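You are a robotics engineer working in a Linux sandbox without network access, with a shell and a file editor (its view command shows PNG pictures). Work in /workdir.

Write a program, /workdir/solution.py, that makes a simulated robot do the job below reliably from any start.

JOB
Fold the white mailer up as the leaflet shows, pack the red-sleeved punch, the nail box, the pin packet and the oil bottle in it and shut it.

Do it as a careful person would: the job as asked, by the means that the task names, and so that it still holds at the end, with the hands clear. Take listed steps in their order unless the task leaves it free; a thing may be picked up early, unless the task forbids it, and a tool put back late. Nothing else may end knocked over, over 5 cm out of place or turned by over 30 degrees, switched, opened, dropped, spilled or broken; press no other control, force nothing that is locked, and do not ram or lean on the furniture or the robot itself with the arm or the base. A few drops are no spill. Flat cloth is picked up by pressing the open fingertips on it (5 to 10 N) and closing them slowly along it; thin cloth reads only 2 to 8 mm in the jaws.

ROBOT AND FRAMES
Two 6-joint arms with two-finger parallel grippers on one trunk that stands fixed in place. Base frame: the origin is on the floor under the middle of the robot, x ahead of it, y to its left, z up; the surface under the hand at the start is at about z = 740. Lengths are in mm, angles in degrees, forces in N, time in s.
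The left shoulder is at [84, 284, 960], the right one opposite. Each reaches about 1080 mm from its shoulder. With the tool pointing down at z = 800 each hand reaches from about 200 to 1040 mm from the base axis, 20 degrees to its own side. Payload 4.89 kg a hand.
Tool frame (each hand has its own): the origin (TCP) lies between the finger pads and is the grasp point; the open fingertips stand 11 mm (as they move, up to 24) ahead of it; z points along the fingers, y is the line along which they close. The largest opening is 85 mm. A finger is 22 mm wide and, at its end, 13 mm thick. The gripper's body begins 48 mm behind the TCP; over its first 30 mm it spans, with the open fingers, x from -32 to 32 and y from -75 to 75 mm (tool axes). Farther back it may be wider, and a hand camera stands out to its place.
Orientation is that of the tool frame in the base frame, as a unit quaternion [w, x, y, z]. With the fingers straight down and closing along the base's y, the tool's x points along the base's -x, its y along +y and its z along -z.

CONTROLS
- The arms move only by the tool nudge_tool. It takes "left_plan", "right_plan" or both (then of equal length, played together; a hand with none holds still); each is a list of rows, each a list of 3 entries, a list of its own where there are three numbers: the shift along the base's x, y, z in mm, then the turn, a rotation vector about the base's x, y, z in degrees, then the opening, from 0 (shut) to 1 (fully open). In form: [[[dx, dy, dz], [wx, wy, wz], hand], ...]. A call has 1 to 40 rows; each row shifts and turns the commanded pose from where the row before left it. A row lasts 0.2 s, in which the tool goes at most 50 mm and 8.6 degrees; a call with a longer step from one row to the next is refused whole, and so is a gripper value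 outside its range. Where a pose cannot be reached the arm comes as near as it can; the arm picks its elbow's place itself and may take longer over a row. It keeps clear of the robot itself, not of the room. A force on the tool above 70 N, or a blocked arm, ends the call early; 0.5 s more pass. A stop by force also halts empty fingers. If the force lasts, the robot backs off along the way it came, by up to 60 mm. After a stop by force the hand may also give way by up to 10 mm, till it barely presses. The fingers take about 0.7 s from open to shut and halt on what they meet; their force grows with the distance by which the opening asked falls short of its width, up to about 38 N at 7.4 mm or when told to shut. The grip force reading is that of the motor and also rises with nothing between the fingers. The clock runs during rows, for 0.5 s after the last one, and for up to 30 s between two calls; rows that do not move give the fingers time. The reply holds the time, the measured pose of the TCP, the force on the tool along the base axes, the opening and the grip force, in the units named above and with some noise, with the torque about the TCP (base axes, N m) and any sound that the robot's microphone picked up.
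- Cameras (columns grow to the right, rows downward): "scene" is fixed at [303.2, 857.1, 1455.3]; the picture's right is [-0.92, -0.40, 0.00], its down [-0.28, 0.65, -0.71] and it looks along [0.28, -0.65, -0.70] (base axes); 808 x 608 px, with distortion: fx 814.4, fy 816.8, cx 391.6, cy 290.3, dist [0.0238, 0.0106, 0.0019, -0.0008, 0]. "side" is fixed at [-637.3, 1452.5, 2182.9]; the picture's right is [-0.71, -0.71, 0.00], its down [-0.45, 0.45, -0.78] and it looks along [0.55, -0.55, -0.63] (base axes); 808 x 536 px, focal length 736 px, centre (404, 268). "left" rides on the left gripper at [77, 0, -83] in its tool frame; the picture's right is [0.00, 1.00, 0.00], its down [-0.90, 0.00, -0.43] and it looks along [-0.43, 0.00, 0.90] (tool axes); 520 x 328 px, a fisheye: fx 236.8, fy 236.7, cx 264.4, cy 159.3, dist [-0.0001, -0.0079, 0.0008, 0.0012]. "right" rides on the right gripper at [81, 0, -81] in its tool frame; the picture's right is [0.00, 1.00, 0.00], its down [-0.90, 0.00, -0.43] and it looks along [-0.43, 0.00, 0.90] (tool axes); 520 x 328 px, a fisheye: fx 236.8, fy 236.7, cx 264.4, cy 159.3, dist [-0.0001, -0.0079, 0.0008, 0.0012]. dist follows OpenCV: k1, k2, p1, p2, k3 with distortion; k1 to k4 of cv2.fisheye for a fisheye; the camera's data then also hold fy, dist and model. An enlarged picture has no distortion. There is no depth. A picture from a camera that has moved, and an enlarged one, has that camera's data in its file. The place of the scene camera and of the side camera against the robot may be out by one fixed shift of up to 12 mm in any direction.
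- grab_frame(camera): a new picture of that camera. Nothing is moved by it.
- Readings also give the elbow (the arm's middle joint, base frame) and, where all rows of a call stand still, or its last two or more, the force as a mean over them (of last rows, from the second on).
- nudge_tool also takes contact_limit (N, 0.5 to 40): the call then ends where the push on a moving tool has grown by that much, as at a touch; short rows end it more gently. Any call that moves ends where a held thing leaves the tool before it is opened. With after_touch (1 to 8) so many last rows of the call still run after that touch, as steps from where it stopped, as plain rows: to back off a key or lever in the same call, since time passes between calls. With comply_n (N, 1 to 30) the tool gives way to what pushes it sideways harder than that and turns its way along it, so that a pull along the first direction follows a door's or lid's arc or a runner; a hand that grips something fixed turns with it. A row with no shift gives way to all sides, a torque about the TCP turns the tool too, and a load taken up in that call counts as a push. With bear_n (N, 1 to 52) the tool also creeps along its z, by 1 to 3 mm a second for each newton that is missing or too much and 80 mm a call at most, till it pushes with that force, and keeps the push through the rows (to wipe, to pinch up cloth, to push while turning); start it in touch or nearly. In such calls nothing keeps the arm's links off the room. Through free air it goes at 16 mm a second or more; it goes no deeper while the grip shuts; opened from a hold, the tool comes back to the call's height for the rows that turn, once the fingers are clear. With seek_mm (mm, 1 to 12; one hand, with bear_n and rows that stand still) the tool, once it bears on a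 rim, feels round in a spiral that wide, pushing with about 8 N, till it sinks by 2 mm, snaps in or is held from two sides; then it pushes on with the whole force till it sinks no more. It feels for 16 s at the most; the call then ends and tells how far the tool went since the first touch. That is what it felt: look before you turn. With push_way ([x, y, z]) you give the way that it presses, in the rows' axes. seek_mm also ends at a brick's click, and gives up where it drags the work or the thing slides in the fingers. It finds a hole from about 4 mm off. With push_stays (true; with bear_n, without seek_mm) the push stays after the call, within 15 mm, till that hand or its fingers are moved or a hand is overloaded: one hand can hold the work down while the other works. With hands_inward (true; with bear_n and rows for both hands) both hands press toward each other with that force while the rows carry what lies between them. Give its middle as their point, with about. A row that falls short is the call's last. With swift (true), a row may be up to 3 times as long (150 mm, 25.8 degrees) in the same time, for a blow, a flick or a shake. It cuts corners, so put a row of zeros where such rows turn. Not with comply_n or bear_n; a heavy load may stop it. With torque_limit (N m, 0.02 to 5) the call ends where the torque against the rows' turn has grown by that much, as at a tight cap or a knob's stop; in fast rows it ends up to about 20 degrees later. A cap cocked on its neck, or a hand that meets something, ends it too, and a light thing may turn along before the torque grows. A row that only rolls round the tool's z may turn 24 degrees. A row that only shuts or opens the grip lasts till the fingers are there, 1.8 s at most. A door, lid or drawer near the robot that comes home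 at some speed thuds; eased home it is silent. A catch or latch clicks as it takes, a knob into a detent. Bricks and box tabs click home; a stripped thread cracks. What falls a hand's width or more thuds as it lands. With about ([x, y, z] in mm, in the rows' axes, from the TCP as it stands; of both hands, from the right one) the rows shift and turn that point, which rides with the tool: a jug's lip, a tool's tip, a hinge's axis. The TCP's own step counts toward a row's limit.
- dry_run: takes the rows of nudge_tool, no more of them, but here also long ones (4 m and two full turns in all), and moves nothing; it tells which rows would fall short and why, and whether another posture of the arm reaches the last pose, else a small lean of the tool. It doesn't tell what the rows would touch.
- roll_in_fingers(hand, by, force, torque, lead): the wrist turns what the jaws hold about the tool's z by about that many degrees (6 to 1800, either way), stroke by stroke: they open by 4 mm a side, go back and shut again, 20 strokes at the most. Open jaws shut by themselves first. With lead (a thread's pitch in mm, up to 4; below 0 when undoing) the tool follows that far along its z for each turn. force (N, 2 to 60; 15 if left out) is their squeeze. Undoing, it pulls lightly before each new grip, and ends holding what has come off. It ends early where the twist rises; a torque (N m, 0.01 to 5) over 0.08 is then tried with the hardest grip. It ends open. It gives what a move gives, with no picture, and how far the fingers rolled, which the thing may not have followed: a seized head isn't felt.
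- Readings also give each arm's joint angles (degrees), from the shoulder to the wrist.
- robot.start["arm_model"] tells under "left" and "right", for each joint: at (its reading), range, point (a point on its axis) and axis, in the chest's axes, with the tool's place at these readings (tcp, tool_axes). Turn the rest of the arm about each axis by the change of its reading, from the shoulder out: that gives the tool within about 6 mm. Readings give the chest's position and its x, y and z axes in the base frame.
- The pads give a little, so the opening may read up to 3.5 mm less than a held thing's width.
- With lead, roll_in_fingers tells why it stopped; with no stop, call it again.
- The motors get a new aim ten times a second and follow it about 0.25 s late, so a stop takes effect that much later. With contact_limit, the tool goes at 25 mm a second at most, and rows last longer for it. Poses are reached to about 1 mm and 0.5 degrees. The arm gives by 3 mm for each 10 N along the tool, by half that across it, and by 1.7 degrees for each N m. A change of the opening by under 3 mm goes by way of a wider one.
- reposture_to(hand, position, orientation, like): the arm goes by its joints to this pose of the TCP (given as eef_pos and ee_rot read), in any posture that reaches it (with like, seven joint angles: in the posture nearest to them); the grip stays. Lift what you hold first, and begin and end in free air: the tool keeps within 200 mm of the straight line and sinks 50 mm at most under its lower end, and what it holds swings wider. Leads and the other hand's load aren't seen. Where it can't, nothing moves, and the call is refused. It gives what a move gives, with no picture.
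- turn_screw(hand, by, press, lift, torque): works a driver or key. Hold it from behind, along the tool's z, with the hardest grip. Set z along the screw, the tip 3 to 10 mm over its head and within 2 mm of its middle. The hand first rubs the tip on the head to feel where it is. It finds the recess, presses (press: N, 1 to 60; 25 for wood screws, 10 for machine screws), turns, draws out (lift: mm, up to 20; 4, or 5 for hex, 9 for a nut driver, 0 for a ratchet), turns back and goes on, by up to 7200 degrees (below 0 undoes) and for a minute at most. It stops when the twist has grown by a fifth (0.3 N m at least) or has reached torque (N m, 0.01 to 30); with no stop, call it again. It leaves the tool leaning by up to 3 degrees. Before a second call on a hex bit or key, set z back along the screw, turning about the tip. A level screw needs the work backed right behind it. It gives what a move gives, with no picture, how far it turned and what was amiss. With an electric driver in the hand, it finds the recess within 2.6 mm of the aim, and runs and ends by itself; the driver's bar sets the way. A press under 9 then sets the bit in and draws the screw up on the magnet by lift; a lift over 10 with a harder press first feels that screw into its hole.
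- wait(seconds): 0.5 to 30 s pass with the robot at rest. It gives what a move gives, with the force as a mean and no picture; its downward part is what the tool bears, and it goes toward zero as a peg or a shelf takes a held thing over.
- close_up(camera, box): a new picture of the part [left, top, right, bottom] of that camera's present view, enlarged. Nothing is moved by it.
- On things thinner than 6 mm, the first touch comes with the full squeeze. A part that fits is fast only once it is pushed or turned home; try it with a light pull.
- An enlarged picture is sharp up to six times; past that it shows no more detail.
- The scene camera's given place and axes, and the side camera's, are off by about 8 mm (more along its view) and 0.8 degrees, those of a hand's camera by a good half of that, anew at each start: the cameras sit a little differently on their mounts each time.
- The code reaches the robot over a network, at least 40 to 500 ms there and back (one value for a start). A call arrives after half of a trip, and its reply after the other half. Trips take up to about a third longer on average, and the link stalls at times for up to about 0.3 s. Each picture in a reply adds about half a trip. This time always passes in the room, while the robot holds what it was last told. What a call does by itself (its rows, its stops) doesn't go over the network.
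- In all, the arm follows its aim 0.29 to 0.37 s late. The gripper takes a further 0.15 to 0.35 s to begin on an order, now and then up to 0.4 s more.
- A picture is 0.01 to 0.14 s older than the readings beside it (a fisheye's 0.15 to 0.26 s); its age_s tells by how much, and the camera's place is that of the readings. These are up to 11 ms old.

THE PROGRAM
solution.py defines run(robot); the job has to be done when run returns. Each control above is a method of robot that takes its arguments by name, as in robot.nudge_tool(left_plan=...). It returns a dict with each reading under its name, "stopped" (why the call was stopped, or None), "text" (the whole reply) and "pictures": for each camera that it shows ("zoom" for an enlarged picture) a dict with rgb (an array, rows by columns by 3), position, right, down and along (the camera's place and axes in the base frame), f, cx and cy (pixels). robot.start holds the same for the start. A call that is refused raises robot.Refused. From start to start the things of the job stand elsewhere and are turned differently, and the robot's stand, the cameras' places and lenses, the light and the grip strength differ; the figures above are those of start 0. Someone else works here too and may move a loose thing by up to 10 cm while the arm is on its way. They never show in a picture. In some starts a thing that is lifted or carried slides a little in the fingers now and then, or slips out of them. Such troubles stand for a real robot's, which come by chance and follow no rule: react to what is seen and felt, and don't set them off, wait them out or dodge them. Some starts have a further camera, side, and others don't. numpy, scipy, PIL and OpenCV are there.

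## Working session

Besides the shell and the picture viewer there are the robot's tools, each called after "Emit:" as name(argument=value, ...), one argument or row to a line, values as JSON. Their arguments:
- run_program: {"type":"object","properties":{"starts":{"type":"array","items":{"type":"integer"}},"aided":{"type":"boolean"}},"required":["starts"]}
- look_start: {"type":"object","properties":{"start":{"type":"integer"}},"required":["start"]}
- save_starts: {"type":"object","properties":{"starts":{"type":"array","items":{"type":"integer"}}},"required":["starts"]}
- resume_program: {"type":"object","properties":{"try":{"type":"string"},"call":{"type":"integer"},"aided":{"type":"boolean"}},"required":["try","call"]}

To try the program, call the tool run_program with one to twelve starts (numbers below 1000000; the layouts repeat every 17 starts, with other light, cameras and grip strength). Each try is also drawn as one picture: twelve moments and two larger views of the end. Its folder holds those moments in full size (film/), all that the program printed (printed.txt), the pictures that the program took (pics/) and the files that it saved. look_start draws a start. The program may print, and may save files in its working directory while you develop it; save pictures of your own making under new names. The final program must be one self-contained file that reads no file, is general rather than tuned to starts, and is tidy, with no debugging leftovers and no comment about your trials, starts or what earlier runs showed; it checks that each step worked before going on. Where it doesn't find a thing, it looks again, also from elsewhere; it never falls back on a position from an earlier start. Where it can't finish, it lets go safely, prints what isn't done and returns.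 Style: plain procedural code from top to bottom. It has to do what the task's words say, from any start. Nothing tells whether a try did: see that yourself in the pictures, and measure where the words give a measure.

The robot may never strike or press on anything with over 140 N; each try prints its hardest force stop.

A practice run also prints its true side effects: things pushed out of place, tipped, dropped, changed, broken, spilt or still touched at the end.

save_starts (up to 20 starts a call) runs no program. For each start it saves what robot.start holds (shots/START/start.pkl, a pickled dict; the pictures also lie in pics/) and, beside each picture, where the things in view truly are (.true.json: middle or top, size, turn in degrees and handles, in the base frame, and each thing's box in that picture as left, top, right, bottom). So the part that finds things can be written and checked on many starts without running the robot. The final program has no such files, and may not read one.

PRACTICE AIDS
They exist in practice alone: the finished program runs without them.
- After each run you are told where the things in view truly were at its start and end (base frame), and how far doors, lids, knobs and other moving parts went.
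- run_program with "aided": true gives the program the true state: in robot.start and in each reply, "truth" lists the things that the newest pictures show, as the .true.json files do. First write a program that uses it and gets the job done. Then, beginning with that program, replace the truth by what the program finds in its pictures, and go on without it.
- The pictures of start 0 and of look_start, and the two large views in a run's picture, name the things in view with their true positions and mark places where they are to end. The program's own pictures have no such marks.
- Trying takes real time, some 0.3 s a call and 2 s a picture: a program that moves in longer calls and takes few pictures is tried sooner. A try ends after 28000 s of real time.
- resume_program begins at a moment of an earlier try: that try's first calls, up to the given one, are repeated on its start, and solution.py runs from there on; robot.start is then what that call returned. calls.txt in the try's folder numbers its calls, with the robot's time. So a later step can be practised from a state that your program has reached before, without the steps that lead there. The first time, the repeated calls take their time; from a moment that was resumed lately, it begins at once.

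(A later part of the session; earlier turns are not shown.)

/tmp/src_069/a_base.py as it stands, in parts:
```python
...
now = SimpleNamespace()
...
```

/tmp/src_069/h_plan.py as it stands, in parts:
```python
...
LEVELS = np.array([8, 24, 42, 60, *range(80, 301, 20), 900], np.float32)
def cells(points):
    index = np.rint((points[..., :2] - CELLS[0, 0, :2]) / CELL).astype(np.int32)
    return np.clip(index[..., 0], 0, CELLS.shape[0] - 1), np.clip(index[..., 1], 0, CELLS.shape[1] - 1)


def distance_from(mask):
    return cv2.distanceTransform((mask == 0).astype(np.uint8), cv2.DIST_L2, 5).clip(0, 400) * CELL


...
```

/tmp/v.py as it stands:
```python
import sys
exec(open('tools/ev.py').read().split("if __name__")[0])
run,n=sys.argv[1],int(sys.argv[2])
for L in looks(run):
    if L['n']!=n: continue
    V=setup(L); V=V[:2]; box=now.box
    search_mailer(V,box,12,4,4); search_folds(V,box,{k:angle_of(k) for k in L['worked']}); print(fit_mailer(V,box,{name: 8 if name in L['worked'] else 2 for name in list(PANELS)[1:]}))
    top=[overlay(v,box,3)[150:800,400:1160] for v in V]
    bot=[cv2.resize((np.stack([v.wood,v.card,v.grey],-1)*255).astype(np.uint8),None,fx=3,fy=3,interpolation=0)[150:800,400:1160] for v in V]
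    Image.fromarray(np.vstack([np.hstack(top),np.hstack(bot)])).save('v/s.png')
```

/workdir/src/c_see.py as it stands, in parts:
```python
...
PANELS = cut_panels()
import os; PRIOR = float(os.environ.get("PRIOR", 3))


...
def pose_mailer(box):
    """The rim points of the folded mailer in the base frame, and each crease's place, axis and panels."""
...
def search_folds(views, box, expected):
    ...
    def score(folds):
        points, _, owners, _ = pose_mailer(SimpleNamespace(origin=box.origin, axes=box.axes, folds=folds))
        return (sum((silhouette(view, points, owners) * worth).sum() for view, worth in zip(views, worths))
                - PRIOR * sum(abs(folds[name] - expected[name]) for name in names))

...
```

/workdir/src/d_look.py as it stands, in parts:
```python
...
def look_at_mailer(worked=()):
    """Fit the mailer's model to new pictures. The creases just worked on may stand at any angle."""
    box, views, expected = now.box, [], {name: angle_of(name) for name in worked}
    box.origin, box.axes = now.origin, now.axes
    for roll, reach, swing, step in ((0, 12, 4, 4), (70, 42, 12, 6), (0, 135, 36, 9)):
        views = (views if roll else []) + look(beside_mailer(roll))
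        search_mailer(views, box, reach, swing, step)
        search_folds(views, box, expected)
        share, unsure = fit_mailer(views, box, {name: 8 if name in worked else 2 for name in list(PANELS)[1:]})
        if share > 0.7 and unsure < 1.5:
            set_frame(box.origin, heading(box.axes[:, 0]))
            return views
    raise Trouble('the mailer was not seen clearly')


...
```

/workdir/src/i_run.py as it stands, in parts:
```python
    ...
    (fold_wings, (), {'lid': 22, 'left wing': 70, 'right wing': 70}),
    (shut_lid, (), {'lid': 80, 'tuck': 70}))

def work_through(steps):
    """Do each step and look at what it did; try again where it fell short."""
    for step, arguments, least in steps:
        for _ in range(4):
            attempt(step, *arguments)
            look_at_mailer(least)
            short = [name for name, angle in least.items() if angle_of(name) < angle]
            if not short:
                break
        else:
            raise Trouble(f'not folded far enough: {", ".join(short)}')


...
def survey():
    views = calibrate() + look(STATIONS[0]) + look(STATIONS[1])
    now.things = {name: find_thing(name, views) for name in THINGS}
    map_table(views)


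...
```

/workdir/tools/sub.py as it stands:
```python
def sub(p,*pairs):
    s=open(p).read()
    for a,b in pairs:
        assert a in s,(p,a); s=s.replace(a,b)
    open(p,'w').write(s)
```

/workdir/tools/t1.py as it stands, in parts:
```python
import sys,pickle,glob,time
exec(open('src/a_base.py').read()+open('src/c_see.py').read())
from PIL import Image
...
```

View /workdir/v/s.png

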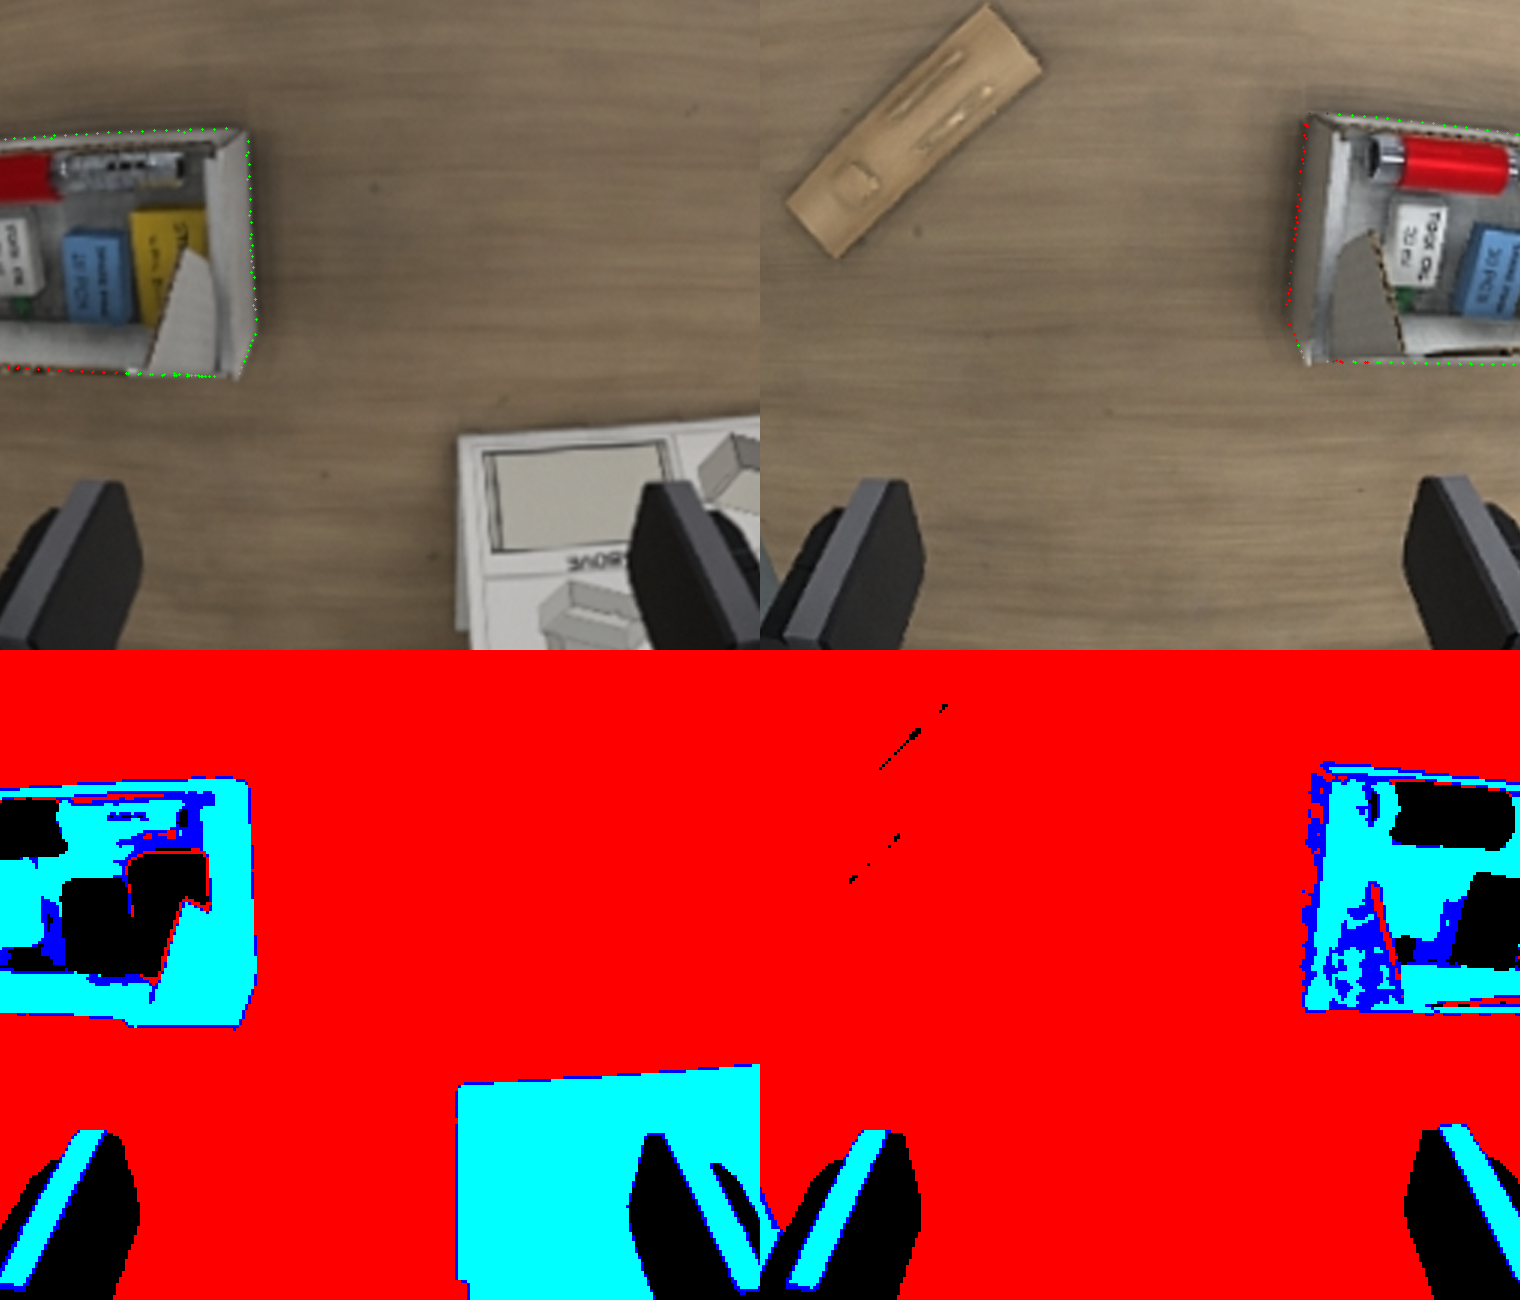

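```bash
cd /workdir; python3 - <<'E'
import sys; sys.path.insert(0,'tools')
from sub import sub
sub('src/c_see.py',
('''import os; PRIOR = float(os.environ.get("PRIOR", 3))
''',''),('PRIOR * sum','3 * sum'))
sub('src/d_look.py',
('''    for roll, reach, swing, step in ((0, 12, 4, 4), (70, 42, 12, 6), (0, 135, 36, 9)):
''','''    for roll, reach, swing, step, least in ((0, 12, 4, 4, 0.77), (70, 42, 12, 6, 0.66), (0, 135, 36, 9, 0.6),
                                            (70, 135, 36, 9, 0.55)):
'''),('share > 0.7 and unsure < 1.5','share > least and unsure < 1.5'))
E
python3 tools/evall.py 072; ./lg 072_start25 | head -30
```

```text
072_start19 275 err -1.1,-1.0 0.5 li=28/28 lw=84/82 rw=87/82 [0.66 0.8] [0.76 0.6] 
072_start19 285 err -0.2,-0.2 0.3 li=25/27 lw=71/82 rw=87/82 [0.69 0.8] [0.68 0.6] 
072_start21 259 err -0.3,0.6 -0.3 fr=96/86 ba=92/86 li=28/29 lw=85/83 rw=85/82 [0.68 0.7] [0.74 0.5] 
072_start30 84 err 0.1,0.2 -0.1 fr=85/83 ba=83/83 [0.77 0.7] [0.85 0.5] 
072_start30 278 err -0.5,8.7 0.1 ba=100/91 li=78/91 tu=100/88 [0.76 0.8] [0.78 0.6] 
190 pos [0.8 1.4 8.7] fold [ 0.   5.2 10.7]
072_start25 17:16
0 0s find at 771,-102 -43.3 err -1.4,2.8,1.3 -0.3  [0.99 2.5]
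9 20s calibrate at 770,-104 -43.1 err -0.3,0.5,0.2 -0.1  [1.00 0.4]
15 28s things punch 686,-338 m2.3 h32 err -2.2,2.6 1 | nail box 574,330 m2.7 h22 err -0.4,0.3 2 | pin packet 574,185 m3.1 h18 err 0.7,0.6 -1 | oil bottle 679,151 m2.5 h18 err 0.6,-1.1 -2
31 72s calibrate at 824,-200 -42.9 err -0.5,0.0,0.2 0.1  [1.00 0.4]
37 80s things punch 685,-336 m1.8 h32 err -4.6,1.7 0 | nail box 575,330 m2.9 h22 err -0.2,-0.3 2 | pin packet 576,185 m3.2 h18 err -0.5,-0.6 0 | oil bottle 680,152 m2.9 h18 err 0.4,-0.3 1
53 131s calibrate at 743,-121 -42.7 err -0.1,1.2,0.2 0.3  [1.00 0.4]
59 139s things punch 685,-337 m2.3 h32 err -4.0,1.2 0 | nail box 575,329 m3.3 h22 err -0.4,-0.6 2 | pin packet 575,185 m3.2 h18 err -0.3,-0.1 -1 | oil bottle 679,151 m2.8 h18 err 0.8,-0.6 -2
75 183s calibrate at 818,-198 -42.4 err -0.6,1.2,0.2 0.6  [1.00 0.4]
81 191s things punch 685,-335 m1.9 h32 err -5.2,1.6 0 | nail box 575,329 m2.9 h22 err -0.6,-0.9 2 | pin packet 575,184 m2.7 h18 err -0.7,0.2 0 | oil bottle 679,152 m3.4 h18 err 0.1,-1.3 1
91 226s PRINT Stopped because the blank is caught. Not done: folding the mailer, packing the punch, packing the nail box, packing the pin packet, packing the oil bottle, shutting the lid.
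Stopped because the blank is caught. Not done: folding the mailer, packing the punch, packing the nail box, packing the pin packet, packing the oil bottle, shutting the lid.
```

```bash
cd /workdir; sed -i 's/\[150:800,400:1160\]/[150:800,(0 if v.hand=="left" else 760):][:,:800]/g' /tmp/v.py; python3 /tmp/v.py 072_start30 278
```

```text
(np.float64(0.7596153846153846), np.float64(0.8168420333908579))
```

View /workdir/v/s.png

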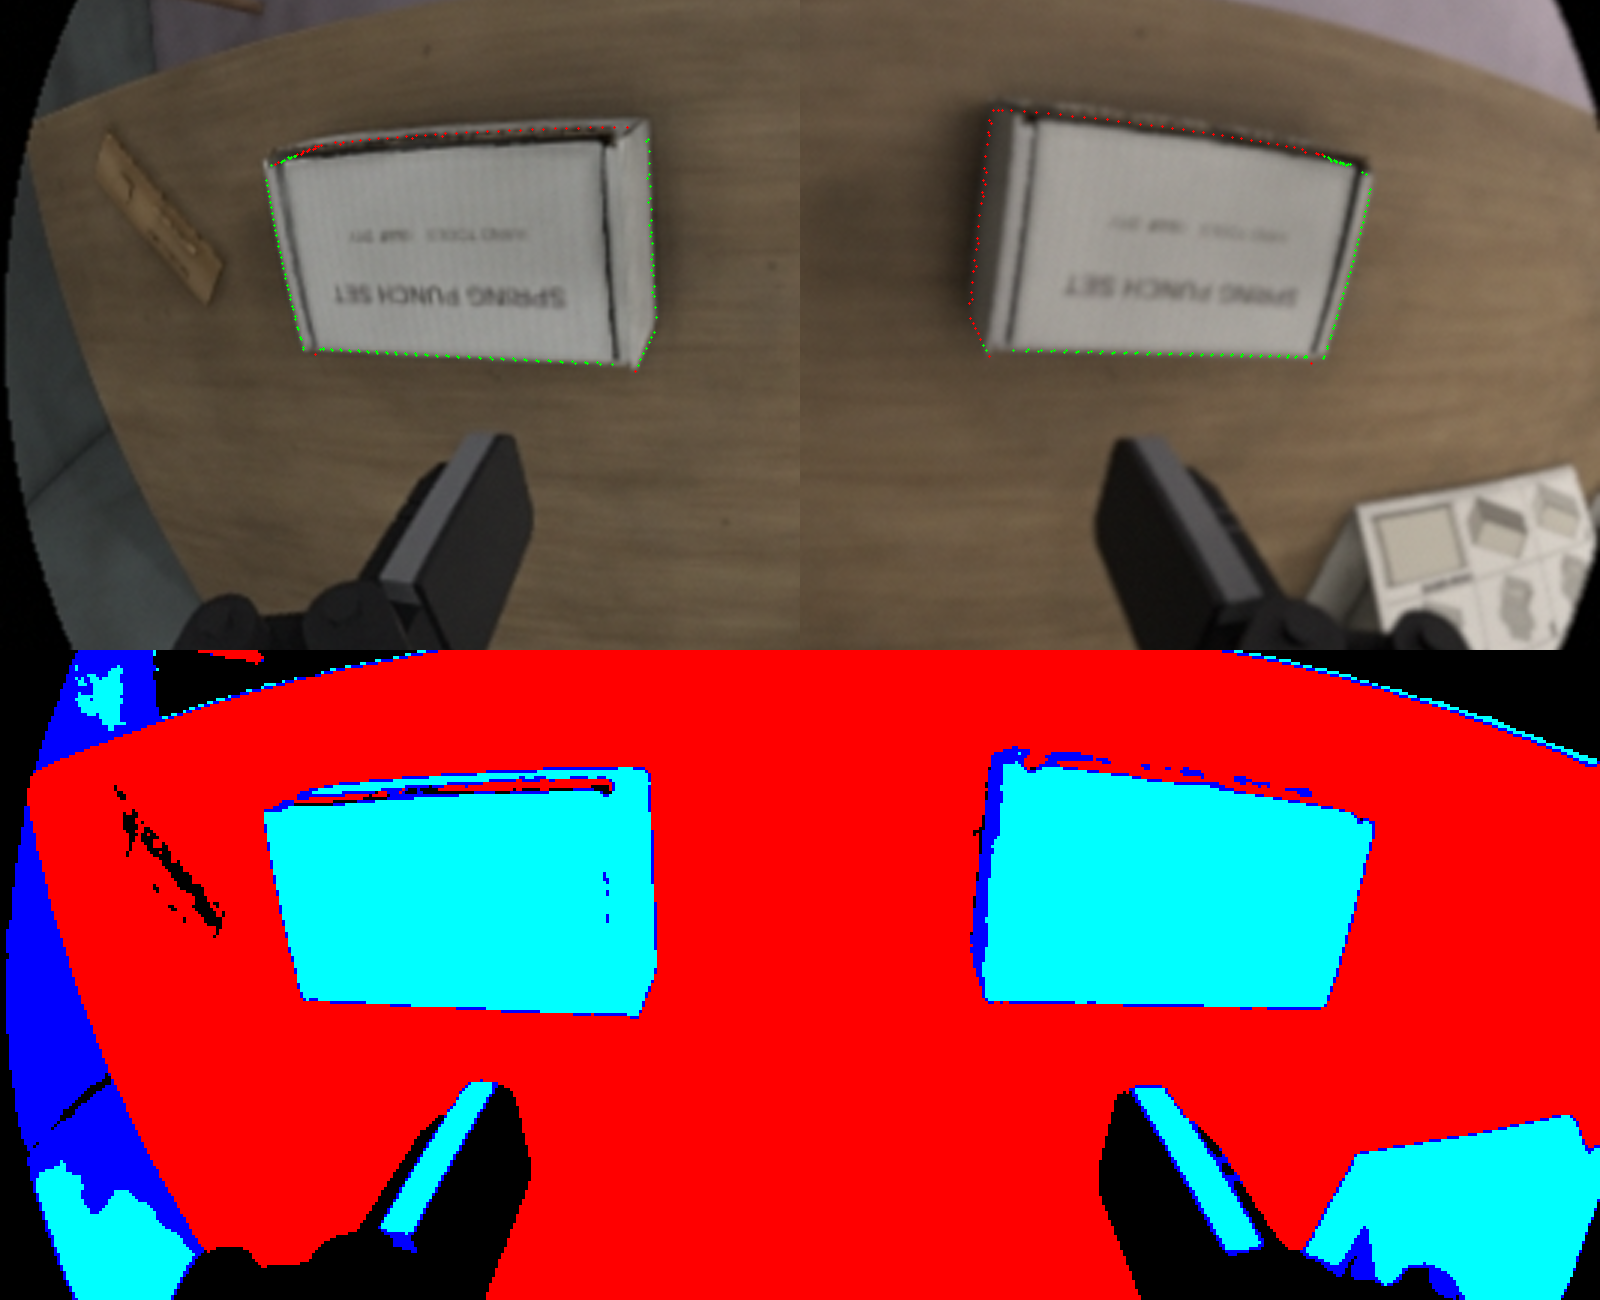

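```bash
cd /workdir; python3 - <<'E'
import sys; sys.path.insert(0,'tools')
from sub import sub
sub('src/i_run.py',
("{'lid': 80, 'tuck': 70}","{'lid': 70, 'tuck': 70}"),
('''    for _ in range(4):
        survey()
        if distance_from(now.fixed)[cells(pose_mailer(now.box)[0])].min() > 25:
            return
''','''    for least in (25, 15, 10, 10):
        survey()
        if distance_from((now.fixed > 0) & (now.fixed < LEVELS[-1]))[cells(pose_mailer(now.box)[0])].min() > least:
            return
'''))
E
./mk2 src/dev.py; ls runs | grep -E "start(10|15)$" | tr '\n' ' '
```

```text
1671 solution.py
049_start15 058_start10 059_start10 060_start10 061_start10 062_start10 063_start10 064_start15 065_start15 066_start15 
```

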